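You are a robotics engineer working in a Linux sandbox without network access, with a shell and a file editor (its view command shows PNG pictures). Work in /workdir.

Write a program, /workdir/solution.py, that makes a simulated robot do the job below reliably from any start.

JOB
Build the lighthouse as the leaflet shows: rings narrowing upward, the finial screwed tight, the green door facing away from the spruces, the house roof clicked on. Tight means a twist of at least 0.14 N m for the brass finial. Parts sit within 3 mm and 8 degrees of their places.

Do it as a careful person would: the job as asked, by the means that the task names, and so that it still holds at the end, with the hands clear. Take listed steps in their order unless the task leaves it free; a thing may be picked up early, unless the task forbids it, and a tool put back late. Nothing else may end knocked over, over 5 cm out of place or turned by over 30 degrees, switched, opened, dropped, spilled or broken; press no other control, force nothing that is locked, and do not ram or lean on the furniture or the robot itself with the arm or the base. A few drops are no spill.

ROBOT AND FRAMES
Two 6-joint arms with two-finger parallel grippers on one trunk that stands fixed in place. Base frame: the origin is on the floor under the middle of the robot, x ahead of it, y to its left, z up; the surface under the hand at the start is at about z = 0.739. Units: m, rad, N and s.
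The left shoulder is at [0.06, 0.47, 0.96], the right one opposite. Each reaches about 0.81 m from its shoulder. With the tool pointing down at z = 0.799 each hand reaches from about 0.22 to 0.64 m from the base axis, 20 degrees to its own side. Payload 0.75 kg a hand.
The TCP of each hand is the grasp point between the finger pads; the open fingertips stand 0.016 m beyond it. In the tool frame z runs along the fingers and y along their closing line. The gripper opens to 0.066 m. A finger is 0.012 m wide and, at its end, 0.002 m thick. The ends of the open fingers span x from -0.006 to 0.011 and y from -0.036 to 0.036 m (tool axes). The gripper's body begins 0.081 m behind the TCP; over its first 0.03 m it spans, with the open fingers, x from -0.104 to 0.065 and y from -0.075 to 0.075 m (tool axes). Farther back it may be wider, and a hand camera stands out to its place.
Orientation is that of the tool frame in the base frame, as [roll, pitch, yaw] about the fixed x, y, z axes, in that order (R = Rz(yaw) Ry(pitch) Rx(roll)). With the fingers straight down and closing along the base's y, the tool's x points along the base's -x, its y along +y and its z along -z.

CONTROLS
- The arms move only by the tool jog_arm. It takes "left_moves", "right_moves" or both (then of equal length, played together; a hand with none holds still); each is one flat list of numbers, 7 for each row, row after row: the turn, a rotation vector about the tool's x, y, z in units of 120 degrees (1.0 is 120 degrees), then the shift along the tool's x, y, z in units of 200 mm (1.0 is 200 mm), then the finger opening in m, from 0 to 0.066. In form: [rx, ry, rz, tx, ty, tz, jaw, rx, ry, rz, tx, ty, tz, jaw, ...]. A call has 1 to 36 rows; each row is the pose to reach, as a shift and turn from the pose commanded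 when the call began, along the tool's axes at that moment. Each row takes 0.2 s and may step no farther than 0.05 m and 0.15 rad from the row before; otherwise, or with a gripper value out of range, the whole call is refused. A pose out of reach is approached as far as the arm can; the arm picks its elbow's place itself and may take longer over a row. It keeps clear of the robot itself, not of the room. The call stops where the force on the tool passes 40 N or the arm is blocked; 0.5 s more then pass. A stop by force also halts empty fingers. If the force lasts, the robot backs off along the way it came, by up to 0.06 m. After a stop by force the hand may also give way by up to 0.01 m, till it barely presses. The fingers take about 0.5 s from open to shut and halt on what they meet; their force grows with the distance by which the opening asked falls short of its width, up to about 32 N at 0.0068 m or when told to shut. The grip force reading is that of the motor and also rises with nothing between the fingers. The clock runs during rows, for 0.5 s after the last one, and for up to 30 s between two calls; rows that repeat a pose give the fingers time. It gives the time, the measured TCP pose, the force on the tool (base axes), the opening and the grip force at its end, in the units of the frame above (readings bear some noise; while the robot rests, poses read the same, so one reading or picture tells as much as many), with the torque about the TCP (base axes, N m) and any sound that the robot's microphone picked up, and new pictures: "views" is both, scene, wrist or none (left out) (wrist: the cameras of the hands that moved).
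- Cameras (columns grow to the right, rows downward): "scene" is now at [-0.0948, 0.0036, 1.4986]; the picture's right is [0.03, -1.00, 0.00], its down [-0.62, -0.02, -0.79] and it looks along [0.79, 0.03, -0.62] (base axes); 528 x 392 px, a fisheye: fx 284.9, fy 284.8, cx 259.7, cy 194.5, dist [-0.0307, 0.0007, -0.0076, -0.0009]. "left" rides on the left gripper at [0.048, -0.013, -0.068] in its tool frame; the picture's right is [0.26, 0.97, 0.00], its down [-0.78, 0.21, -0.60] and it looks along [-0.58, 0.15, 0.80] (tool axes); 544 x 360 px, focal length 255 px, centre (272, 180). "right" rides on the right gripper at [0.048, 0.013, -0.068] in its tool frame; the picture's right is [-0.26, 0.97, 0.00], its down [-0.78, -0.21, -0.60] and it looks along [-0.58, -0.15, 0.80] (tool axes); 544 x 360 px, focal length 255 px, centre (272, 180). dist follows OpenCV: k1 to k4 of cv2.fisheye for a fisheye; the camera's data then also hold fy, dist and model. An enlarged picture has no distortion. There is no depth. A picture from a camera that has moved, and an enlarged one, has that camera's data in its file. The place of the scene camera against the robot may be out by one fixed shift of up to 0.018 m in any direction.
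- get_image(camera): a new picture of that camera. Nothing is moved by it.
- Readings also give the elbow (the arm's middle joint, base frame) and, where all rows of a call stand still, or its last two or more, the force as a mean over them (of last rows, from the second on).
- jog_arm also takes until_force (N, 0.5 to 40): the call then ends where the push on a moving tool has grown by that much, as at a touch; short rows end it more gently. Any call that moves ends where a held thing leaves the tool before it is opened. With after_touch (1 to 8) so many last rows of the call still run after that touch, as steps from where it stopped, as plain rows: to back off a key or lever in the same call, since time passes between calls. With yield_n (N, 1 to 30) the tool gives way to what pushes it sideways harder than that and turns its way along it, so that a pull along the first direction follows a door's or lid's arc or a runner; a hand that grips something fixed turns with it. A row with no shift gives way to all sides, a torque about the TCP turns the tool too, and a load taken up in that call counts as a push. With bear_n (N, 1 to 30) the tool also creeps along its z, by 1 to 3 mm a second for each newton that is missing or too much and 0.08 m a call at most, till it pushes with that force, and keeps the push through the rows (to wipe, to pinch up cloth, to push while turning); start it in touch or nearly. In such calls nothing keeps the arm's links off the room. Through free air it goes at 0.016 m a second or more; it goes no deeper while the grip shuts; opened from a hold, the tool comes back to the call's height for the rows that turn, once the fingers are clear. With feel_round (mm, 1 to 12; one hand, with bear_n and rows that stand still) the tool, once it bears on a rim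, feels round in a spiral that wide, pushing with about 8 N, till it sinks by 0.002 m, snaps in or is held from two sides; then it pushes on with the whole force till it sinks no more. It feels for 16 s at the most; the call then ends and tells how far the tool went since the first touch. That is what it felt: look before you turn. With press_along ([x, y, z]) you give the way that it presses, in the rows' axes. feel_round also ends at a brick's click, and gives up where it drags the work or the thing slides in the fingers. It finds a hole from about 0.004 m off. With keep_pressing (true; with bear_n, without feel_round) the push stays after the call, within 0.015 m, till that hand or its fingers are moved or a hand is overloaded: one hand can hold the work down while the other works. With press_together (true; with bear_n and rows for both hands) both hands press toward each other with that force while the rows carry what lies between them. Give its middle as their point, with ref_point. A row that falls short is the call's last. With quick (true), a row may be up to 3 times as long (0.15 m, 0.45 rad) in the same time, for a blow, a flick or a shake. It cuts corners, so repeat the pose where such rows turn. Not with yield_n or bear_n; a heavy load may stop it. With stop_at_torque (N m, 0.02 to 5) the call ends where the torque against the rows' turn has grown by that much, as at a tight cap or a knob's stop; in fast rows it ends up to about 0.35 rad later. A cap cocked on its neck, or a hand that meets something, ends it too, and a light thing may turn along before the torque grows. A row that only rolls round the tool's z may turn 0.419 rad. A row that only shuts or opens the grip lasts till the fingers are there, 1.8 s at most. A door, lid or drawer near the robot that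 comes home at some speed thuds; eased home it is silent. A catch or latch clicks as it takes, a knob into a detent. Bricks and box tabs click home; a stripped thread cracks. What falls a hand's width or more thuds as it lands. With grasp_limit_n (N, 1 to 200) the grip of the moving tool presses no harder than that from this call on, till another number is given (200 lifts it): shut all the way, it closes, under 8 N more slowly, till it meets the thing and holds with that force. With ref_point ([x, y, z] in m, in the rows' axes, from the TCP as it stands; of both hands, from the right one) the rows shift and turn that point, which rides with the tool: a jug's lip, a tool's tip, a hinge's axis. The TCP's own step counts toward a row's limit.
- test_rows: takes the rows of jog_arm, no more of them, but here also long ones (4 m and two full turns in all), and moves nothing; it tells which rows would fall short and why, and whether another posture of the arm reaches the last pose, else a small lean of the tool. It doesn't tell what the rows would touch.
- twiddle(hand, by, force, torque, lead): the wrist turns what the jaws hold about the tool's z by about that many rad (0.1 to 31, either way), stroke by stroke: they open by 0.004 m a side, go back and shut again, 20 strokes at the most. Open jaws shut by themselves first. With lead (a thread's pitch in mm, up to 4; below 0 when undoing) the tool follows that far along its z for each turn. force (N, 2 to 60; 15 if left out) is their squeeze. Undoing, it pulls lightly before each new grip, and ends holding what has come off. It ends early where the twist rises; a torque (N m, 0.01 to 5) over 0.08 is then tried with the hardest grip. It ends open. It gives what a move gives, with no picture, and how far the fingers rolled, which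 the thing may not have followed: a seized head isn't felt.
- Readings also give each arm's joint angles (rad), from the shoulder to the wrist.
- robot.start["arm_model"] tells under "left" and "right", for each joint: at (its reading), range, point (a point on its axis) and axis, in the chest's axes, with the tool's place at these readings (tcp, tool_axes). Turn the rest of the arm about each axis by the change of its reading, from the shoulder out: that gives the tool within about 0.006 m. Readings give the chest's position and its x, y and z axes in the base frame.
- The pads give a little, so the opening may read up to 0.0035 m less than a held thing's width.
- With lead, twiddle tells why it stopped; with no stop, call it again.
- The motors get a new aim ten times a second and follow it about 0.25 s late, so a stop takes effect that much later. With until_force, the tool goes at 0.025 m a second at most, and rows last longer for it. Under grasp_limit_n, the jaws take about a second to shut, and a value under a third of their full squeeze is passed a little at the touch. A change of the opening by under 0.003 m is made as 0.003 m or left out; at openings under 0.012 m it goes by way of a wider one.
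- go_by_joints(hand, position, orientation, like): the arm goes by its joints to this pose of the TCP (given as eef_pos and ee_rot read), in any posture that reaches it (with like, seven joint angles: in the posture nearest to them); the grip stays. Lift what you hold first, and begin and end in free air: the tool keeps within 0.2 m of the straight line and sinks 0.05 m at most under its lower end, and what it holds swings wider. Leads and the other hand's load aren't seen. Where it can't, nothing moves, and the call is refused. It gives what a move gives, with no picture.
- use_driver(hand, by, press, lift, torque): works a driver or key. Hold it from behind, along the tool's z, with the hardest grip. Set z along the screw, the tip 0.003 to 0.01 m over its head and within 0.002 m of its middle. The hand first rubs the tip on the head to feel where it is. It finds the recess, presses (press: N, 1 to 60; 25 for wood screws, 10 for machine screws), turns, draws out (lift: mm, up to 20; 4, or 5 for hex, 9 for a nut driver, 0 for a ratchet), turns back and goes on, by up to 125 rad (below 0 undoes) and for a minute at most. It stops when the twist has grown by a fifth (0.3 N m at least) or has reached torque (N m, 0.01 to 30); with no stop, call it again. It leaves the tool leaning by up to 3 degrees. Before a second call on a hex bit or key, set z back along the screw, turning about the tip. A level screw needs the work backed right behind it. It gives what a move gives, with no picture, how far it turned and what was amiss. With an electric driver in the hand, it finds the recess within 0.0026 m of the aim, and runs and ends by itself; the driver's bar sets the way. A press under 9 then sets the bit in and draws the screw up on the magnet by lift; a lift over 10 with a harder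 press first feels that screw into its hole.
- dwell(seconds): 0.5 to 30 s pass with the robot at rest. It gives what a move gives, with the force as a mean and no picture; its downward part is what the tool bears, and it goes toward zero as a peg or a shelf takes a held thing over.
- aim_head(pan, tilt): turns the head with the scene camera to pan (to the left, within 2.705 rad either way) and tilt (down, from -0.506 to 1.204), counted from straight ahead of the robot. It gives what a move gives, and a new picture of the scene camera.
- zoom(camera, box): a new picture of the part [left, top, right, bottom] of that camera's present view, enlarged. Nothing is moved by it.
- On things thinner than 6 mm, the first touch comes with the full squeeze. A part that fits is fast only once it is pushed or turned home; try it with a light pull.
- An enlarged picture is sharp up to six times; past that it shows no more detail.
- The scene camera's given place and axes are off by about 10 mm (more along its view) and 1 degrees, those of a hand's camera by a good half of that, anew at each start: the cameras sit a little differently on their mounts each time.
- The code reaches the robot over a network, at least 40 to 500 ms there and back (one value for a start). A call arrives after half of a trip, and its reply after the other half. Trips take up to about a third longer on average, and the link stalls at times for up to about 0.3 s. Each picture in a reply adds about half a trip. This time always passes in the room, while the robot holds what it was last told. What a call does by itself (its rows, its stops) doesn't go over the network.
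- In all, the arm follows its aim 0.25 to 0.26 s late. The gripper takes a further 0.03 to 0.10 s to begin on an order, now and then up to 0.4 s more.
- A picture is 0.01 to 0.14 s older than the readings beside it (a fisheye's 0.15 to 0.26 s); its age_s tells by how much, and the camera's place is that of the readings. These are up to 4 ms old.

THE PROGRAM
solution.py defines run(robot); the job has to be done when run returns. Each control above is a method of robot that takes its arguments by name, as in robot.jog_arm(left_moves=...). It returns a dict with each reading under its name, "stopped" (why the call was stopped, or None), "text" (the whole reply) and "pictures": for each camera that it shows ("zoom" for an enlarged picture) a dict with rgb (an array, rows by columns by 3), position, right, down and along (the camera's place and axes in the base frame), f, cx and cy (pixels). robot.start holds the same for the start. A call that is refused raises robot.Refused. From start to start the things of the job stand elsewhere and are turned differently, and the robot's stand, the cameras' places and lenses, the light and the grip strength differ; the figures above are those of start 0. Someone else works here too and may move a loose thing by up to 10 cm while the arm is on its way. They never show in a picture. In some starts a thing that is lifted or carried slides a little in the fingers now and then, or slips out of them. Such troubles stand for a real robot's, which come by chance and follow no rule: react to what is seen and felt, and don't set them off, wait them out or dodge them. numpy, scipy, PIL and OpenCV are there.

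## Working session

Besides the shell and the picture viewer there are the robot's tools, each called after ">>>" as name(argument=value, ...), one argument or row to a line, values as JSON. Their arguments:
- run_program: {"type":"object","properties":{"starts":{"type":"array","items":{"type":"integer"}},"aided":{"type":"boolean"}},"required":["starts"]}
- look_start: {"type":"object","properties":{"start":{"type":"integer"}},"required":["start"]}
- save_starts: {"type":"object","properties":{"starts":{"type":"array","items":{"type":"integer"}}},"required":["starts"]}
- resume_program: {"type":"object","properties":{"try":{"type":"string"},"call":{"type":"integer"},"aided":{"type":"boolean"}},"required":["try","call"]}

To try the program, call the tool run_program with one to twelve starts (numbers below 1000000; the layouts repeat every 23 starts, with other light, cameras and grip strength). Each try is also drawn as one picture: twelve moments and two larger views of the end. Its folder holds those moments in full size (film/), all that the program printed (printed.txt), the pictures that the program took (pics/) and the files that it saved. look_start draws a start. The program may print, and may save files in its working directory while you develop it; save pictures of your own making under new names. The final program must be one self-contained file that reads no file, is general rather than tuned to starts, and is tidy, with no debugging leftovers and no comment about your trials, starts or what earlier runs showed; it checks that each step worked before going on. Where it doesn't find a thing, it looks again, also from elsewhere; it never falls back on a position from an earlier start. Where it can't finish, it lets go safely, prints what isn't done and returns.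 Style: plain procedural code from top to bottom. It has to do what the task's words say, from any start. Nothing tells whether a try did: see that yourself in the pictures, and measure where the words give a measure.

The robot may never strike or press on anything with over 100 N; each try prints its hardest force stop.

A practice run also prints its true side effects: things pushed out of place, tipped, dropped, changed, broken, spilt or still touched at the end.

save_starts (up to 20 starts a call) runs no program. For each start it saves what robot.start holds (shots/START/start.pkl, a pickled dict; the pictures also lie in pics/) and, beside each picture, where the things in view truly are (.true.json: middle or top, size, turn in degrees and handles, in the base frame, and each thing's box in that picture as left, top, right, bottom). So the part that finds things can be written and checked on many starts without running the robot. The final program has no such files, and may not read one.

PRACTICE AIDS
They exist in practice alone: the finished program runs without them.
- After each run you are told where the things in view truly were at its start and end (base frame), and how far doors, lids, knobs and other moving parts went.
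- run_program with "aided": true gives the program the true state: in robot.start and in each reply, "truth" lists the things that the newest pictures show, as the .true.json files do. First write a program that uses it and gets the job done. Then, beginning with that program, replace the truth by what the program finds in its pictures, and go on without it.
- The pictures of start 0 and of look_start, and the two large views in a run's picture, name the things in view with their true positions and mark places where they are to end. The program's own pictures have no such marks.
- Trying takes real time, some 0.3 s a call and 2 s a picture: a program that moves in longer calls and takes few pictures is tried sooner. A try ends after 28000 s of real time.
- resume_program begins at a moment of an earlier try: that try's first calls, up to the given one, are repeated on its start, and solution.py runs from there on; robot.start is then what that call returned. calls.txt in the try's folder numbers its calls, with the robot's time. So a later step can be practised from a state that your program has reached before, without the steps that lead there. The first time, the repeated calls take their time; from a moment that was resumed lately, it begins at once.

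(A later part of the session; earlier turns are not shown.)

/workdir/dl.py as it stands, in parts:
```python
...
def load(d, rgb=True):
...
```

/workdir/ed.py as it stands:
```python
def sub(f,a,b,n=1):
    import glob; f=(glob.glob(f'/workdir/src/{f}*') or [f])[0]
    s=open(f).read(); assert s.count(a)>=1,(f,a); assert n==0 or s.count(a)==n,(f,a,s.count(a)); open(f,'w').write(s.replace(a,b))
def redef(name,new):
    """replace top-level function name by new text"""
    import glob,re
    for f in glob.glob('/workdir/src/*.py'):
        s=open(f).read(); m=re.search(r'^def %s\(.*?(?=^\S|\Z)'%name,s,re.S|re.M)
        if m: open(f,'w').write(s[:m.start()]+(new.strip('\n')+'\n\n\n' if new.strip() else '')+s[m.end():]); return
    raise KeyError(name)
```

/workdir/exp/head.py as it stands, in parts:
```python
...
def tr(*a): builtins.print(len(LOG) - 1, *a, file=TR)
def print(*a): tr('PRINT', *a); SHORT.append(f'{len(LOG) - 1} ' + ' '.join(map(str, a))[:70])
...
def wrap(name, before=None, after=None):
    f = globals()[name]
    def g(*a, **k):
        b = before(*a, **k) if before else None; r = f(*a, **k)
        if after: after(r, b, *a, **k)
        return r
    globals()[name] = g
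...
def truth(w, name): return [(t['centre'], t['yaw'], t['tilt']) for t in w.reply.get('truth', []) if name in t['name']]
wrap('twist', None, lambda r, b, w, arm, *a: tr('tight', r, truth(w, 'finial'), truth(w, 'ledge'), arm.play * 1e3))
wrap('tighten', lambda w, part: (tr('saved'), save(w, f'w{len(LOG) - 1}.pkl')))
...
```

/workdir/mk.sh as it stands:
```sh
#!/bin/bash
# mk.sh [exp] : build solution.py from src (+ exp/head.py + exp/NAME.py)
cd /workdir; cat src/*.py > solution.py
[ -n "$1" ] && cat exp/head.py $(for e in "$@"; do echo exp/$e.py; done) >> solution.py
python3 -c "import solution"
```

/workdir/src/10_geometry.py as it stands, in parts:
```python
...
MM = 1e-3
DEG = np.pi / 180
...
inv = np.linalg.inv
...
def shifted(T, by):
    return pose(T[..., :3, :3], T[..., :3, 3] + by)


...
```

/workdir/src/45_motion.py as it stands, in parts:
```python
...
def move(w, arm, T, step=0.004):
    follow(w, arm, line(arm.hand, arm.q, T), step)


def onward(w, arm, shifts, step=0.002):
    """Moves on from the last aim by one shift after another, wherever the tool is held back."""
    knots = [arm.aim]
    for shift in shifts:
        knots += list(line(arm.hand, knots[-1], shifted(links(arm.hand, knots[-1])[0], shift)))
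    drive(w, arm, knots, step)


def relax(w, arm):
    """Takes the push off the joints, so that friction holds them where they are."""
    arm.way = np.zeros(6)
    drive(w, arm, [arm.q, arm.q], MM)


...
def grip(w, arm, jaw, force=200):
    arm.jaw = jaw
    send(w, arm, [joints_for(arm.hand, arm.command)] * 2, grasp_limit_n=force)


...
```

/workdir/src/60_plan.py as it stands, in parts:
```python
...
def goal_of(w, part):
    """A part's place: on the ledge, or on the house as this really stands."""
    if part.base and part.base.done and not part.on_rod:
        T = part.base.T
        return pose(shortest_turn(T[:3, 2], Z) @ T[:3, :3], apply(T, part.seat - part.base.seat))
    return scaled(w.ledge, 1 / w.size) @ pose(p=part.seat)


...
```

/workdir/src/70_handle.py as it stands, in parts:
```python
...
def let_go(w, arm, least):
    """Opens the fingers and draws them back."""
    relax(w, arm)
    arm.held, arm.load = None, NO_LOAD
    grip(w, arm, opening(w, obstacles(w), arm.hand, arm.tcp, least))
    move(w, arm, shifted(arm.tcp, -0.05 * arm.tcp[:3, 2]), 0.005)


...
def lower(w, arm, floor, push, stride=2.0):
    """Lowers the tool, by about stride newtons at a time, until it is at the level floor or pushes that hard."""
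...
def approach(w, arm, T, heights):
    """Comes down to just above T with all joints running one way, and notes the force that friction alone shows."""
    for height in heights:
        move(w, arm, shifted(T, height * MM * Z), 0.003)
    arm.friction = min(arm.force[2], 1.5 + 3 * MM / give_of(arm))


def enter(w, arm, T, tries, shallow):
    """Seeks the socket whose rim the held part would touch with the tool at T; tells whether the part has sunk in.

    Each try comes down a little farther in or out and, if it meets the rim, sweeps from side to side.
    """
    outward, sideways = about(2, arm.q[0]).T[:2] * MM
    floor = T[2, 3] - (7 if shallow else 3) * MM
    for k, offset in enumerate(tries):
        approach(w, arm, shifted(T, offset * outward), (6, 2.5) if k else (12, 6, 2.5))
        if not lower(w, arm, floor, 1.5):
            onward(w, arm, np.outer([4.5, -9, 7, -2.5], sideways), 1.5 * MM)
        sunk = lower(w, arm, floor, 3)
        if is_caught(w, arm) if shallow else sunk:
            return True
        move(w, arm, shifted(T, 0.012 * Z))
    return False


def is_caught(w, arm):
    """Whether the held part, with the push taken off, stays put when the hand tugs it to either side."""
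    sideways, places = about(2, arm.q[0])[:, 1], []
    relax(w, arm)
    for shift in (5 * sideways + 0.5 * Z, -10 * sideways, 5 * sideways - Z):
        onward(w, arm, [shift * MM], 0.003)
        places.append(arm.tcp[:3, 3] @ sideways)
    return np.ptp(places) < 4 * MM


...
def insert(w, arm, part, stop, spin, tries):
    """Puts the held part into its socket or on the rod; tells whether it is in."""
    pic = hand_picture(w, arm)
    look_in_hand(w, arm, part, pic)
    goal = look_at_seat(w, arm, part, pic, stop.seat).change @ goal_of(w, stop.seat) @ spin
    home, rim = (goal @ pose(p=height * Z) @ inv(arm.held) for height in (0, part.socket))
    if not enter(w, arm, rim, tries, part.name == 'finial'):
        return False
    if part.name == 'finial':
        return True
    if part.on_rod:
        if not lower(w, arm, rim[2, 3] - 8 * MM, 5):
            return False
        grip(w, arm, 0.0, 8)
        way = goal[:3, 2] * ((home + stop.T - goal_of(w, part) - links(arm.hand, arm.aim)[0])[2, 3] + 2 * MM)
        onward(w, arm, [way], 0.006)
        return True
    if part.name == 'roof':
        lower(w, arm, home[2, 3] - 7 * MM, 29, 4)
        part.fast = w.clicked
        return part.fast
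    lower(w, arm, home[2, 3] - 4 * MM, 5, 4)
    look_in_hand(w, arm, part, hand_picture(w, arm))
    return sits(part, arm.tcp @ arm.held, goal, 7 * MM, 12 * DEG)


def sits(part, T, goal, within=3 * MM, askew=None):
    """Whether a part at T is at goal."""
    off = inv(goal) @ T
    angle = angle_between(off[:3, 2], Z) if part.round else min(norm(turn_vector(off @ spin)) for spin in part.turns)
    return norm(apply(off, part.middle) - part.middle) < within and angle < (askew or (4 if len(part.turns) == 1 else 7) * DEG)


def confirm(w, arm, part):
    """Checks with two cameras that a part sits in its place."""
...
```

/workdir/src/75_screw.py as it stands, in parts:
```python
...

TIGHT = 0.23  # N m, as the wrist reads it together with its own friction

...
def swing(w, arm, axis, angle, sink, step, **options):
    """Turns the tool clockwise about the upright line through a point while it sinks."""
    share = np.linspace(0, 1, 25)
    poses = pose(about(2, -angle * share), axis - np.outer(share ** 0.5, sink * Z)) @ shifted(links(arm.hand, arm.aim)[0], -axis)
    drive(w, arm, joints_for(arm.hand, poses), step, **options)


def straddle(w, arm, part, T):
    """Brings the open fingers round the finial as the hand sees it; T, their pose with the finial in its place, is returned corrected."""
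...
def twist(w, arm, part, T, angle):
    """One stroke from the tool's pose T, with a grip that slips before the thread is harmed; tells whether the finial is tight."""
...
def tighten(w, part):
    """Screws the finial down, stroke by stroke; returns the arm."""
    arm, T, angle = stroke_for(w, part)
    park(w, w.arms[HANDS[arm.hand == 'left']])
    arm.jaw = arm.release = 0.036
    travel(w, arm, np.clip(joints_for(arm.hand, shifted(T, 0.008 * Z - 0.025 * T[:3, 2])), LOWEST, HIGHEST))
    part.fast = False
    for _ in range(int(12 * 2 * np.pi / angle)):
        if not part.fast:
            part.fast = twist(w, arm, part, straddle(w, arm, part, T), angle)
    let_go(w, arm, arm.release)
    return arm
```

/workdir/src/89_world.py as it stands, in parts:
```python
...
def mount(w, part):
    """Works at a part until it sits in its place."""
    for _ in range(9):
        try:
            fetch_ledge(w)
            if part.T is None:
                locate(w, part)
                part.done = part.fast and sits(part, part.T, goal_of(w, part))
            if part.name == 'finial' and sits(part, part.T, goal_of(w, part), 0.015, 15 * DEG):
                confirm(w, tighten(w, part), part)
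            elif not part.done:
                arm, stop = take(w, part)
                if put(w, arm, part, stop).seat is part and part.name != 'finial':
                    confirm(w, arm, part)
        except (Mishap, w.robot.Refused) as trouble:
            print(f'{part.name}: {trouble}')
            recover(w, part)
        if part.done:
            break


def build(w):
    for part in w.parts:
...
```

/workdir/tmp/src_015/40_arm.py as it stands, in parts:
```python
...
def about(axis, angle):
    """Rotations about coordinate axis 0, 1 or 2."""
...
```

```bash
cd /workdir && grep -B14 "tight True" runs/018_start10/trace.txt | cut -c1-190 | head -50;  grep -B14 "tight True" runs/018_start5/trace.txt | cut -c1-190 | head -20
```

```text
298   swing 7 [ 1.9 -0.3  3.3] rot [-0.5 -0.4  1.5] F [-3.8  6.7 -8.7] M [-0.07, -0.05, 0.04] roll 0.041 gap 19.4 grip 20.3
299   swing 7 [2.4 0.2 3.6] rot [-0.5 -0.4  2.1] F [-1.5  1.9 -2.5] M [0.16, 0.09, 0.16] roll 0.159 gap 19.1 grip 19.7
300   swing 7 [3.5 0.3 3.7] rot [-0.6 -0.5  2.3] F [-1.3  1.7 -1.5] M [0.13, 0.07, 0.19] roll 0.189 gap 19.4 grip 20.0
301   swing 7 [4.4 0.6 3.8] rot [-0.6 -0.6  2.4] F [-0.1  1.  -4.6] M [0.13, 0.0, 0.17] roll 0.168 gap 19.8 grip 21.5
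302   swing 7 [4.8 0.6 3.9] rot [-0.7 -0.6  1.8] F [ 0.9  1.2 -3.1] M [0.13, 0.02, 0.11] roll 0.108 gap 19.8 grip 21.6
304 grip 0.036 () gap 35.6 off [ 0.   0.4 -1.1] F [ 0.8 -1.4 -1.1]
305   swing -79 [-0.8  1.3  8.7] rot [-0.8 -0.7  1.3] F [ 2.5 -5.9  1. ] M [0.07, 0.04, -0.01] roll -0.012 gap 35.6 grip 0.0
305 tight False [] [([0.354, 0.08, 0.842], 56.0, 0)] [ 2.5 18.3  9.   2.2  3.4  2.8]
309 straddle [-17.2   4.2  -0.8] in tool [ 4.6  0.4 19.3]
310 grip 0.0 (20,) gap 19.8 off [-1.  -0.2  1.2] F [ 0.5 -1.   1.5]
311    ~ jog_arm stopped in row 5 (left hand): the torque grew by the amount asked; the commanded pose is now the measured one
312   swing 7 [-0.5  0.3 -0.1] rot [-0.2  0.1  2. ] F [ -2.9   2.1 -10. ] M [0.04, -0.04, 0.19] roll 0.190 gap 18.9 grip 18.0
313   swing 7 [-0.1  1.6  0.6] rot [0.1 0.1 2.9] F [-4.   7.2 -9. ] M [-0.01, -0.07, 0.35] roll 0.351 gap 18.9 grip 18.7
315 grip 0.036 () gap 35.9 off [0.1 0.9 0.1] F [ 0.4 -1.4 -2.5]
315 tight True [] [([0.354, 0.08, 0.842], 56.0, 0)] [ 2.4 21.   9.1  2.5  2.5  6.7]
280   swing 7 [-0.4  0.1  1.7] rot [-0.3  0.1  0.8] F [-3.8 -8.2 -1.5] M [0.1, -0.01, 0.06] roll 0.058 gap 12.3 grip 18.9
281   swing 7 [-0.1  0.   1.8] rot [-0.3  0.1  0.8] F [-3.9 -9.4 -1.6] M [0.14, 0.0, 0.05] roll 0.047 gap 12.5 grip 19.8
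282   swing 7 [-0.3 -0.3  1.9] rot [0.  0.1 1. ] F [-2.3 -3.6 -0.7] M [-0.1, 0.02, 0.05] roll 0.052 gap 12.4 grip 19.3
283   swing 7 [0.1 0.1 2.1] rot [-0.2  0.2  0.4] F [-4.1 -9.6  0.1] M [0.13, -0.01, 0.07] roll 0.067 gap 12.3 grip 18.2
284   swing 7 [-0.1  0.1  2.4] rot [-0.1 -0.   0.7] F [ -4.2 -10.5  -5.5] M [0.08, 0.0, 0.09] roll 0.088 gap 12.5 grip 18.9
286 grip 0.036 () gap 36.5 off [ 0.  -0.  -0.3] F [-0.5 -0.5 -3.8]
287   swing -72 [-0.  -0.3 12. ] rot [ 1.2 -0.5  0.5] F [3.1 4.1 1.9] M [-0.09, 0.02, -0.03] roll -0.029 gap 36.5 grip 0.1
287 tight False [] [([0.387, -0.009, 0.848], 29.0, 0)] [ 2.1 25.4  9.5  2.5  2.8  5.4]
290 straddle [-3.7  1.5 -0.9] in tool [ 2.6 -0.5 20.2]
291 grip 0.0 (20,) gap 20.4 off [0.4 0.4 0.9] F [-0.4 -1.3  1.1]
292    ~ jog_arm stopped in row 3 (right hand): the torque grew by the amount asked; the commanded pose is now the measured one
293   swing 7 [ 0.2  0.1 -0.2] rot [-0.1 -0.2  1.9] F [ 2.4  4.7 -3.5] M [-0.12, 0.16, 0.21] roll 0.211 gap 19.8 grip 17.8
294   swing 7 [-0.5  0.5 -0.2] rot [-0.1 -0.4  2.5] F [ -2.6  -6.8 -13.4] M [0.03, -0.12, 0.36] roll 0.360 gap 19.9 grip 17.9
296 grip 0.036 () gap 35.9 off [ 0.2  0.3 -1. ] F [ 1.4  2.7 -2. ]
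296 tight True [] [([0.387, -0.009, 0.848], 29.0, 0)] [ 2.1 27.4  9.7  2.4  2.9  4. ]
```

```bash
cd /workdir && awk '$1>=232 && $1<=256' runs/018_start7/trace.txt | cut -c1-150; for s in 1 5 10; do echo == $s; awk '/enter q/{c++} /saved/{exit} c>=1' runs/018_start$s/trace.txt | cut -c1-120; done
```

```text
232   on 0.5 [-5.5  1.   0.4] lag -0.4 F [-2.4 -2.5 -0.6]
233   on 0.0 [ 0.1 -5.4  0.6] lag -0.1 F [-1.3 -1.4 -0.4]
234   on -1.0 [-2.3 -1.3  0.9] lag 1.1 F [1.1 0.9 0. ]
234 caught False []
237   appr [0.5 1.2 1.2] aim [0.7 0.7] rot [-0.1  0.2  0.1] F [-0.6 -0.7  0.9]
238   on -3.0 [0.1 1.1 1. ] lag 1.5 F [1.5 1.6 1.5]
239   on -3.0 [-0.1  1.1 -0.4] lag 3.2 F [0.8 0.6 1.2]
240   on -3.0 [-0.2  1.2 -4.8] lag 1.8 F [-2.2 -2.4  2.2]
241   on -3.0 [-0.1  1.3 -4.9] lag 4.7 F [-2.  -1.2  2.7]
242   on 0.0 [-0.1  1.3 -4.9] lag 4.7 F [-1.3 -1.4  5.1]
244   on 0.5 [-0.3  1.4 -4.9] lag -0.5 F [-1.2 -3.5 -1.6]
245   on 0.0 [-1.4  0.7 -4.8] lag -0.4 F [ 0.6  6.2 -1.5]
246   on -1.0 [-1.4  0.9 -5.1] lag 0.3 F [ 1.6 -1.   2.4]
246 caught True []
246 let go [-1.3 -0.4  0.3] rot [ 0.4 -0.   0.1] F [ 1.6 -1.   2.4] M [-0.07, 0.16, 0.15] roll -0.129 gap 19.2 grip 30.0
248 grip 0.048760326901556336 () gap 49.1 off [ 0.3  0.  -0.1] F [-0.1  0.2  0.1]
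249 sits True [0. 0. 0.] [ -0.   0. -30.]
249 saved
249 stroke left lean 0 angle 300 [-0.87, 0.6, 1.02, 0.0, 1.53, -2.44]
254 straddle [-1.1  0.7  2.7] in tool [ 3.1  0.5 21.6]
255 grip 0.0 (20,) gap 19.7 off [ 0.3 -0.1 -1.1] F [ 3.2 -3.7  0.2]
== 1
146 enter q [1.03, 0.74, 0.86, -0.37, 0.84, -2.6] give 1.82
149   appr [ 0.2 -1.   3.5] aim [0. 0.] rot [ 0.  -0.  -0.3] F [1.7 3.4 1.1]
150   on -3.6 [0.2 0.1 0.1] lag 1.2 F [-3.9 -5.6  1.8]
151   on -3.6 [ 0.1 -0.  -0. ] lag 4.7 F [-1.8 -1.7  3.2]
152   on 0.0 [-0.2 -0.2 -4.3] lag 0.5 F [0.6 1.1 2.2]
153   on -3.6 [ 0.1  0.3 -4.3] lag 4.1 F [-2.5 -3.6  2.8]
154   on -3.6 [ 1.1  1.1 -4.4] lag 7.6 F [-0.7 -1.8  8.1]
156   on 0.5 [-0.2  0.5 -3.7] lag 0.3 F [-2.1 -7.  -1.8]
157   on 0.0 [ 1.5  2.  -1.5] lag 2.4 F [-3.8 -1.7 -1.8]
158   on -1.0 [ 1.8  1.6 -3.6] lag 1.4 F [ 0.3 -0.3  0.2]
158 caught True []
158 let go [0.6 0.6 1.4] rot [ 0.3  0.1 -0.1] F [ 0.3 -0.3  0.2] M [0.12, -0.02, 0.02] roll -0.045 gap 19.5 grip 31.7
160 grip 0.049061373493184554 () gap 49.5 off [-0.7 -0.1  0.1] F [-1.5 -3.  -1.1]
161 sits True [0. 0. 0.] [  0.  -0. -15.]
== 5
138 enter q [1.03, 0.56, 0.96, 0.08, 1.6, 1.82] give 0.96
141   appr [ 0.3  0.3 -1.9] aim [0. 0.] rot [-0.2  0.2 -0. ] F [3.9 7.1 0.7]
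142   on -1.9 [-0.1  0.  -2.2] lag -2.7 F [3.9 7.4 0.5]
143   on -1.9 [ 0.2  0.3 -3.4] lag -2.1 F [3.1 6.4 1.4]
144   on -1.9 [-0.3  0.3 -5.8] lag -2.6 F [3.7 6.3 2.1]
145   on -1.9 [-0.4  0.3 -5.9] lag -0.8 F [4.3 7.  2.9]
146   on 0.0 [-0.7 -0.7 -5.1] lag -0.0 F [-0.6 -1.5 -2.7]
147   on -1.9 [-0.7 -0.7 -5.1] lag 1.9 F [ 0.6  2.2 -0.7]
148   on -1.9 [ 0.1 -0.1 -5.8] lag 3.1 F [1.6 4.2 7.5]
150   on 0.5 [-1.   0.1 -3.4] lag 1.9 F [-0.5 -4.4 -3.7]
151   on 0.0 [ 0.4 -0.6 -1. ] lag 4.3 F [-4.1 -3.1 -1.4]
152   on -1.0 [ 0.2  0.2 -3. ] lag 3.3 F [1.7 2.5 2.2]
152 caught True []
152 let go [0.1 0.4 3.3] rot [ 0.2 -0.1  0.2] F [1.7 2.5 2.2] M [-0.1, 0.08, 0.06] roll 0.050 gap 20.7 grip 33.6
154 grip 0.04984975539610466 () gap 49.7 off [-0.1 -0.9 -1.2] F [-2.3 -4.  -2.4]
155 sits True [0. 0. 0.] [ -0.  -0. -75.]
== 10
141 enter q [1.11, 0.69, 0.77, 0.01, 1.57, 0.02] give 1.12
144   appr [-1.   0.7  1.6] aim [0. 0.] rot [ 0.1 -0.   0. ] F [3.4 7.2 1. ]
145   on -2.2 [0.2 0.3 1.8] lag 1.5 F [3.7 7.1 1.4]
146   on -2.3 [ 0.1  0.2 -0.7] lag 1.3 F [3.1 7.1 1.4]
147   on -2.3 [-0.  -0.7 -0.6] lag 3.6 F [2.5 7.4 2.3]
148   on -2.2 [-0.  -0.7 -0.7] lag 5.8 F [3.7 7.  3.4]
149   on 0.0 [-0.   0.7  4.5] lag 11.0 F [-0.2  0.8  0.2]
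151   on 0.5 [-3.6  3.6 11.2] lag 6.2 F [-2.  -3.8 -1.2]
152   on 0.0 [ 4.8 -0.1 14. ] lag 9.0 F [0.7 1.6 0.3]
153   on -1.0 [0.7 0.4 6.5] lag 2.5 F [1.8 2.1 0.7]
153 caught False []
156   appr [1.  1.2 5.6] aim [0.4 0.7] rot [ 0.1 -0.1 -0.1] F [1.2 2.1 0. ]
157   on -2.3 [0.3 0.2 1.6] lag 1.4 F [3.2 5.8 0.7]
158   on -2.2 [ 0.2  0.2 -0.9] lag 1.1 F [2.6 5.7 0.2]
159   on -2.2 [ 0.8  0.9 -1.7] lag 2.6 F [4.  6.3 4.5]
160   on 0.0 [ 0.4  0.6 -2.4] lag 1.8 F [ 0.5  2.5 -0.9]
161   on -2.3 [ 0.7  0.4 -3.7] lag 2.8 F [3.  6.7 2.7]
162   on -2.3 [ 0.7  0.4 -3.7] lag 5.0 F [2.7 6.2 4.1]
164   on 0.5 [ 0.4  0.6 -1.8] lag 1.4 F [ 0.1 -5.  -2.2]
165   on 0.0 [ 4.9 -1.4  0.2] lag 3.4 F [-2.2 -4.1 -2.4]
166   on -1.0 [ 4.5 -1.2 -0.8] lag 3.4 F [3.8 2.4 8.6]
166 caught False []
169   appr [-1.2 -1.3  1.7] aim [-0.4 -0.7] rot [-0.2  0.1  0.3] F [2.9 6.3 1.1]
170   on -2.2 [-0.5 -0.4  1.9] lag 1.7 F [2.8 6.  1.5]
171   on -2.2 [-0.6  0.1 -0.8] lag 1.2 F [3.8 6.4 0.8]
172   on -2.2 [-0.6  0.  -0.7] lag 3.5 F [2.2 6.5 2.9]
173   on 0.0 [-0.  -0.3 -1. ] lag 3.2 F [ 0.6  2.4 -0.5]
174   on -2.3 [ 0.2  0.1 -1.4] lag 5.1 F [2.8 5.7 1. ]
175   on -2.3 [ 0.4  0.1 -3.6] lag 5.1 F [ 2.3  5.7 -0.4]
176   on -2.3 [ 0.5  0.  -3.7] lag 7.3 F [3.9 5.5 4.2]
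178   on 0.5 [ 0.2  0.3 -2.3] lag 0.9 F [-1.8 -6.2 -2.3]
179   on 0.0 [ 0.9  0.1 -2.2] lag 1.0 F [-2.3  0.4 -0.4]
180   on -1.0 [ 0.6  0.4 -3.7] lag 0.5 F [1.3 3.4 3.8]
180 caught True []
180 let go [0.1 0.4 0.5] rot [ 0.1 -0.  -0.5] F [1.3 3.4 3.8] M [-0.16, 0.09, 0.0] roll 0.000 gap 19.6 grip 32.5
182 grip 0.048882753112528404 () gap 48.6 off [0. 0. 0.] F [0.8 0.8 0.1]
183 sits True [0. 0. 0.] [   0.   -0. -180.]
```

```bash
cd /workdir && cat src/40_arm.py && python3 -c "
import pickle,numpy as np
np.set_printoptions(linewidth=200,suppress=True,precision=3)
L=pickle.load(open('runs/018_start10/log.pkl','rb'))
for k in range(144,156):
    n,kw,r,t=L[k]
    h='left' if 'left_moves' in kw else 'right'
    m=np.reshape(kw[h+'_moves'],(-1,7))
    print(k,h,len(m),m[-1,:3]*120,m[-1,3:6]*200,r[h+'_joint angles'],r[h+'_eef_pos'])
    if k==149: print(m[:,3:6].T*200)
"
```

```text
# ---------------------------------------------------------------- the arms' geometry

HANDS = ('left', 'right')
SIDE = dict(left=1, right=-1)
SHOULDER = {hand: np.array([0.06, 0.47 * SIDE[hand], 0.96]) for hand in HANDS}
UPPER_ARM, CRANK, FOREARM, HAND_LENGTH = 0.30585, 0.19596, 0.3, 0.1997
WRIST_TO_TOOL = np.array([[0., 0, 1], [0, 1, 0], [-1, 0, 0]])
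DOWN = np.diag([-1., 1, -1])
LOWEST = np.array([-2.9, -1.7, 0.55, -2.9, 0.22, -2.9])
HIGHEST = np.array([2.9, 1.2, 2.7, 2.9, 2.1, 2.9])
WIDE = 0.066


def about(axis, angle):
    """Rotations about coordinate axis 0, 1 or 2."""
    i, j = (axis + 1) % 3, (axis + 2) % 3
    R = np.zeros(np.shape(angle) + (3, 3))
    R[..., axis, axis] = 1
    R[..., i, i] = R[..., j, j] = np.cos(angle)
    R[..., j, i] = np.sin(angle)
    R[..., i, j] = -R[..., j, i]
    return R


def tool(p, heading, lean=0.0, roll=0.0):
    """Tool pose at p whose fingers lean from straight down toward a heading."""
    return pose(about(2, heading) @ about(1, -lean) @ DOWN @ about(2, roll), p)


def links(hand, q):
    """Tool pose, elbow and wrist at joint angles q."""
    q = np.moveaxis(q, -1, 0)
    waist = about(2, q[0])
    elbow = SHOULDER[hand] + UPPER_ARM * (waist @ about(1, q[1] + CRANK))[..., 2]
    forearm = waist @ about(1, q[1] + q[2] - np.pi / 2)
    wrist = elbow + FOREARM * forearm[..., 0]
    R = forearm @ about(0, q[3]) @ about(1, q[4]) @ about(0, q[5])
    return pose(R @ WRIST_TO_TOOL, wrist + HAND_LENGTH * R[..., 0]), elbow, wrist


def joints_for(hand, T):
    """Joint angles for tool poses; beyond reach, the arm comes out stretched."""
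    x, y, z = np.moveaxis(T[..., :3, 3] - HAND_LENGTH * T[..., :3, 2] - SHOULDER[hand], -1, 0)
    span = np.clip(np.sqrt(x * x + y * y + z * z), 0.1, UPPER_ARM + FOREARM - 1e-6)
    rise = np.arctan2(np.hypot(x, y), z) - np.arccos((UPPER_ARM ** 2 + span ** 2 - FOREARM ** 2) / (2 * UPPER_ARM * span))
    bend = np.arccos((span ** 2 - UPPER_ARM ** 2 - FOREARM ** 2) / (2 * UPPER_ARM * FOREARM))
    waist = np.arctan2(y, x)
    M = about(1, np.pi / 2 - rise - bend) @ about(2, -waist) @ T[..., :3, :3] @ WRIST_TO_TOOL.T
    return np.stack([waist, rise - CRANK, bend + CRANK, np.arctan2(M[..., 1, 0], -M[..., 2, 0]),
                     np.arccos(np.clip(M[..., 0, 0], -1, 1)), np.arctan2(M[..., 0, 1], M[..., 0, 2])], -1)


def leeway(q):
    """How far (rad) joint angles are from the nearest limit."""
    return np.minimum(q - LOWEST, HIGHEST - q).min(-1)


def jacobian(hand, q, point=(0, 0, 0)):
    """How a point of the tool moves with each joint."""
    T = links(hand, q + 1e-6 * np.eye(7, 6))[0]
    P = T[:, :3, :3] @ point + T[:, :3, 3]
    return (P[:6] - P[6]) / 1e-6


def weight_torque(hand, q):
    """Torque of the arm's own weight at each joint."""
    T, elbow, wrist = links(hand, q[..., None, :] + 1e-6 * np.eye(7, 6))
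    energy = 8.5 * elbow[..., 2] + 7.8 * wrist[..., 2] + 3.7 * T[..., 2, 3]
    return (energy[..., 6:] - energy[..., :6]) / 1e-6


144 right 3 [-0.04  -0.292 -0.101] [ 0.136 -1.343  1.849] [1.107, 0.684, 0.0, 0.84, 0.009, 1.52, -0.021] [0.3064, 0.0275, 0.9704]
145 right 3 [-0.     0.074  0.049] [ 0.304 -0.982  1.455] [1.105, 0.682, 0.0, 0.841, 0.01, 1.517, -0.023] [0.3076, 0.0271, 0.9706]
146 right 3 [0.001 0.    0.012] [ 0.23  -0.021  2.241] [1.105, 0.682, 0.0, 0.85, 0.01, 1.51, -0.024] [0.3075, 0.027, 0.9681]
147 right 3 [0.001 0.    0.012] [ 0.23  -0.022  2.24 ] [1.105, 0.674, 0.0, 0.866, 0.01, 1.497, -0.024] [0.3074, 0.0261, 0.9682]
148 right 3 [0.001 0.    0.012] [ 0.23  -0.022  2.237] [1.105, 0.668, 0.0, 0.874, 0.01, 1.489, -0.024] [0.3074, 0.0261, 0.9681]
149 right 17 [ 0.03   0.009 -0.023] [ 0.005 -0.107  0.064] [1.107, 0.668, 0.0, 0.857, 0.009, 1.501, -0.023] [0.3074, 0.0275, 0.9733]
[[-0.077 -0.141 -0.22  -0.144 -0.065 -0.012  0.022  0.041  0.039  0.033 -0.003 -0.018 -0.051 -0.103 -0.063  0.005  0.005]
 [ 3.138  4.73   6.116  3.797  1.749  0.362 -1.055 -2.484 -3.915 -3.231 -0.266  1.124  2.512  3.9    2.399 -0.107 -0.107]
 [ 0.2    0.476  0.845  0.555  0.253  0.045 -0.012 -0.03   0.043  0.016 -0.014  0.026  0.158  0.388  0.257  0.064  0.064]]
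150 right 2 [-0.004 -0.053  0.098] [-1.647  1.216 -2.059] [1.107, 0.668, 0.0, 0.846, 0.009, 1.508, -0.023] [0.3074, 0.0279, 0.9764]
151 right 3 [0.023 0.02  0.11 ] [-0.778  5.801 -0.882] [1.115, 0.668, 0.0, 0.836, 0.009, 1.513, -0.014] [0.3038, 0.0304, 0.98]
152 right 5 [-0.046 -0.052 -0.227] [  0.095 -11.609  -0.319] [1.098, 0.668, 0.0, 0.826, 0.009, 1.52, -0.031] [0.3122, 0.0267, 0.9828]
153 right 3 [0.007 0.132 0.236] [1.447 6.786 3.23 ] [1.105, 0.668, 0.0, 0.852, 0.009, 1.506, -0.024] [0.3081, 0.0272, 0.9753]
154 right 4 [-0.071  1.872 -0.031] [-0.756 -0.132 -0.87 ] [1.105, 0.686, 0.0, 0.791, 0.01, 1.562, -0.021] [0.3075, 0.0271, 0.984]
155 right 5 [ 0.113  0.575 -0.189] [ 1.605 -0.292 12.698] [1.107, 0.693, 0.0, 0.81, 0.009, 1.541, -0.021] [0.3081, 0.0282, 0.9745]
```

```bash
cd /workdir && cat > tmp/e.py <<'EOF'
from ed import *
redef('enter','''
def enter(w, arm, T, tries, shallow):
    """Seeks the socket whose rim the held part would touch with the tool at T; tells whether the part has sunk in.

    Each try comes down a little farther in or out and, if it meets the rim, sweeps from side to side.
    """
    outward, sideways = about(2, arm.q[0]).T[:2] * MM
    floor = T[2, 3] - 3.2 * MM
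    for k, offset in enumerate(tries):
        approach(w, arm, shifted(T, offset * outward + np.sin(2 * k) * sideways), (6, 2.5) if k else (12, 6, 2.5))
        if not lower(w, arm, floor, 1.5):
            onward(w, arm, np.outer([6, -12, 9, -3], sideways), 1.5 * MM)
        if lower(w, arm, floor, 3) or shallow and is_caught(w, arm):
            return True
        move(w, arm, shifted(T, 0.012 * Z))
    return False
''')
sub('70','''    for shift in (5 * sideways + 0.5 * Z, -10 * sideways, 5 * sideways - Z):
        onward(w, arm, [shift * MM], 0.003)''','''    for shift in (5, -10, 5):
        onward(w, arm, [shift * MM * sideways], 0.003)''')
sub('70','''    if part.name == 'finial':
        return True
    if part.on_rod:''','''    if part.name == 'finial':
        lower(w, arm, rim[2, 3] - 7 * MM, 2)
        return True
    if part.on_rod:''')
redef('twist','''
def end_stroke(w, arm, part, T):
    """Lets go of the finial and turns the tool back to the heading of T."""
    change = T @ inv(arm.tcp)
    relax(w, arm)
    grip(w, arm, arm.release)
    swing(w, arm, part.T[:3, 3], 0.3 - (np.arctan2(change[1, 0], change[0, 0]) + 0.3) % (2 * np.pi), 0, 0.045)


def run_down(w, arm, part, T, angle):
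    """One stroke with a grip that slips before the thread is harmed; tells whether the finial has met its seat."""
    T, seated = straddle(w, arm, part, T), False
    grip(w, arm, 0.0, 20)
    arm.aim = arm.q
    try:
        swing(w, arm, part.T[:3, 3], angle, MM, 0.04, stop_at_torque=0.07)
    except Mishap as stop:
        seated = 'torque' in str(stop)
        if not seated:
            raise
    end_stroke(w, arm, part, T)
    return seated


def nip_up(w, arm, part, T, angle):
    """Turns the seated finial on in small steps with the full grip; tells whether it has taken the twist that makes it tight."""
    T, tight = straddle(w, arm, part, T), False
    grip(w, arm, 0.0)
    arm.aim = arm.q
    for _ in range(min(int(angle / (5 * DEG)), 12)):
        if not tight:
            swing(w, arm, part.T[:3, 3], 5 * DEG, 0.15 * MM, 0.009)
            tight = arm.torque @ arm.tcp[:3, 2] / arm.tcp[2, 2] > TIGHT
    end_stroke(w, arm, part, T)
    return tight
''')
sub('75','''            part.fast = twist(w, arm, part, straddle(w, arm, part, T), angle)
    let_go(w, arm, arm.release)
''','''            part.fast = run_down(w, arm, part, T, angle) and nip_up(w, arm, part, T, angle)
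    let_go(w, arm, arm.release)
    part.T = goal_of(w, part)
''')
sub('75','TIGHT = 0.23','TIGHT = 0.24')
sub('89',"""            if part.name == 'finial' and sits(part, part.T, goal_of(w, part), 0.015, 15 * DEG):
                confirm(w, tighten(w, part), part)
            elif not part.done:""","""            if part.done:
                break
            if part.name == 'finial' and sits(part, part.T, goal_of(w, part), 0.015, 15 * DEG):
                confirm(w, tighten(w, part), part)
            else:""")
sub('exp/head.py',"wrap('twist', None, lambda r, b, w, arm, *a: tr('tight', r, truth(w, 'finial'), truth(w, 'ledge'), arm.play * 1e3))","wrap('nip_up', None, lambda r, b, w, arm, *a: tr('tight', r, arm.play * 1e3))")
EOF
python3 -c "exec(open('tmp/e.py').read())" && echo "CAP[:] = [2200, 4500, 3]" > exp/full.py && ./mk.sh full; cat src/55_calibrate.py
```

```text
# ---------------------------------------------------------------- calibration

LENS_FLAWS = [0.012, 0.008, 0.003]  # spreads of a picture's centre (rad) and scale


def adjusted(camera, x):
    """A camera's pose, nudged by x[:6] and skewed so that it takes in the flaws x[6:9] of its lens."""
    return nudged(camera, x) @ pose(np.eye(3) + np.outer(x[6:9], Z))


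def finger_screen(arm, gap):
    return fingers_mesh(gap), inv(arm.mount)


def find_mount(arm, pics):
    """Corrects the place of a hand's camera by where it sees the open fingers."""
    mesh, T = finger_screen(arm, WIDE)
    given = arm.mount
    shift = np.median([(inv(slide(dict(pic), mesh, T, 16 * MM, 32 * MM)[1]) - given)[:3, 3] for pic in pics[::4]], axis=0)
    sights = [dict(pic=pic, mesh=mesh, count=60, place=lambda x: inv(nudged(given, x))) for pic in pics]
    arm.mount = nudged(given, fit(sights, [6 * MM] * 3 + [0.006] * 3, (12, 8, 5, 3), [*shift, 0, 0, 0])[0])


def calibrate(w, rounds):
    """Makes the cameras, the arms' flaws and the places of ledge and mats agree with all pictures.

    rounds holds, for each hand, where the ledge stood and the pictures taken by head and hand meanwhile.
    """
    spreads = dict(height=[0.012], size=[0.03], things=[0.02, 0.02, 0.05] * 4, scene=[0.015] * 6 + LENS_FLAWS,
                   **{hand: [2 * MM] * 3 + [0.01] * 3 + LENS_FLAWS + list(FLAWS) for hand in HANDS})
    sigma = np.concatenate(list(spreads.values()))
    at = dict(zip(spreads, np.split(np.arange(len(sigma)), np.cumsum([len(v) for v in spreads.values()]))))
    things = [*w.mats, *(ledge for ledge, _ in rounds)]

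    def thing(k, x):
        return scaled(shifted(level_nudge(things[k], x[at['things']][3 * k:]), Z * x[0]), 1 + x[1])

    def mount(hand, x):
        return adjusted(w.arms[hand].mount, x[at[hand]])

    def camera(pic, x):
        if 'hand' not in pic:
            return adjusted(w.head, x[at['scene']])
        return true_pose(pic['hand'], pic['angles'], x[at[pic['hand']]][9:]) @ mount(pic['hand'], x)

    sights = []
    for ledge, (_, pics) in enumerate(rounds, 2):
        for pic in pics:
            own, screens = at[pic.get('hand', 'scene')], []
            if 'hand' in pic:
                screens = [finger_screen(w.arms[pic['hand']], pic['gap'])]
                sights.append(dict(pic=pic, mesh=screens[0][0], free=own[:9], count=60,
                                   place=lambda x, pic=pic: inv(mount(pic['hand'], x))))
            for k, mesh in ((0, PAD), (1, PAD), (ledge, LEDGE), (ledge, MAST)):
                sights.append(dict(pic=pic, mesh=mesh, others=screens, free=[0, 1, *at['things'][3 * k:3 * k + 3], *own],
                                   count=250 if mesh is LEDGE else 100,
                                   place=lambda x, pic=pic, k=k: inv(camera(pic, x)) @ thing(k, x)))
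    x = fit(sights, sigma, (44, 28, 16, 10, 6, 4, 3))[0]
    w.mats, w.ledge, w.head = [thing(0, x), thing(1, x)], thing(3, x), adjusted(w.head, x[at['scene']])
    w.size, w.table = w.ledge[2, 2], w.ledge[2, 3]
    for hand, arm in w.arms.items():
        arm.flaws, arm.mount = x[at[hand]][9:], mount(hand, x)
    return [s['support'] for s in sights if s['mesh'] is LEDGE]


def view_poses(w, room, arm, point, distance, margin):
    """Joint angles, with margin to spare all round, from which a hand's camera sees point past the fingers."""
    bearing = np.arctan2(*(point - SHOULDER[arm.hand])[1::-1])
    heading, lean, roll = np.array(list(itertools.product((-40, 0, 40), (0, 25, 50), (0, -45, 45, -90, 90, -150, 150)))).T * DEG
    T = tool(point, bearing + heading, lean, roll)
    T = shifted(T, -T[:, :3, :3] @ apply(arm.mount, distance * unit(Z - 0.25 * Y)))
    q = joints_for(arm.hand, T)
    q = q[(leeway(q) > 0.1) & (T[:, 2, 3] > w.table + 0.11 + margin)]
    return q[clearance(w, room, arm.hand, q, WIDE, enough=margin) >= margin]


def hand_picture(w, arm):
    picture = w.robot.get_image(camera=arm.hand)['pictures'][arm.hand]
    return dict(prepare(picture, arm.gain), hand=arm.hand, angles=arm.angles, gap=arm.gap, camera=arm.tcp @ arm.mount,
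                screens=[finger_screen(arm, arm.gap)])


def look_round(w, arm):
    """Pictures of the ledge and of the arm's own mat, from postures that differ as much as they can, well away from the rod."""
    berth = lathe([(0, 0), (100, 0), (100, ROD_TOP), (0, ROD_TOP)], BRASS, ROD)
    room = cKDTree(np.concatenate([w.furniture, apply(w.ledge, shell(berth['V'], 5 * MM))]))
    shots = []
    for T, count in ((w.ledge, 8), (w.mats[HANDS.index(arm.hand)], 4)):
        options = np.concatenate([view_poses(w, room, arm, T[:3, 3], distance, 0.045) for distance in (0.24, 0.31, 0.38)])
        chosen = [options[0]]
        while len(chosen) < count:
            chosen.append(options[norm((options[:, None] - chosen) * [3, 2, 2, 1, 1, 0.5], axis=2).min(1).argmax()])
        for q in sorted(chosen, key=lambda q: q[5], reverse=bool(shots)):
            travel(w, arm, q, room)
            shots.append(hand_picture(w, arm))
    park(w, arm)
    return shots


def get_bearings(w):
    """Surveys the table and calibrates both arms against it."""
    for arm in w.arms.values():
        park(w, arm)
    w.robot.aim_head(pan=0.0, tilt=0.9)
    note(w, w.robot.dwell(seconds=1.0))
    scene, rounds = find_furniture(w, survey(w)), []
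    for arm in w.arms.values():
        shots = look_round(w, arm)
        while watch_ledge(w) > 3 * MM:
            scene = find_furniture(w, survey(w))
            shots = look_round(w, arm)
        find_mount(arm, shots)
        gain = np.median([stone_gain(pic, inv(pic['camera']) @ w.ledge) for pic in shots[:8]], axis=0)
        arm.gain = gain / gain[1]
        rounds.append((w.ledge, [scene, *(dict(pic, rgb=pic['rgb'] * np.float32(arm.gain)) for pic in shots)]))
    w.supports = calibrate(w, rounds)
    scene = scene_picture(w)
    w.leaflet = find_leaflet(scene, w.ledge)
    w.tabletop = find_tabletop(scene, w.leaflet)
    w.furniture = furniture(w)
    w.parts = new_kit(w.size)
    find_parts(w, scene)
```

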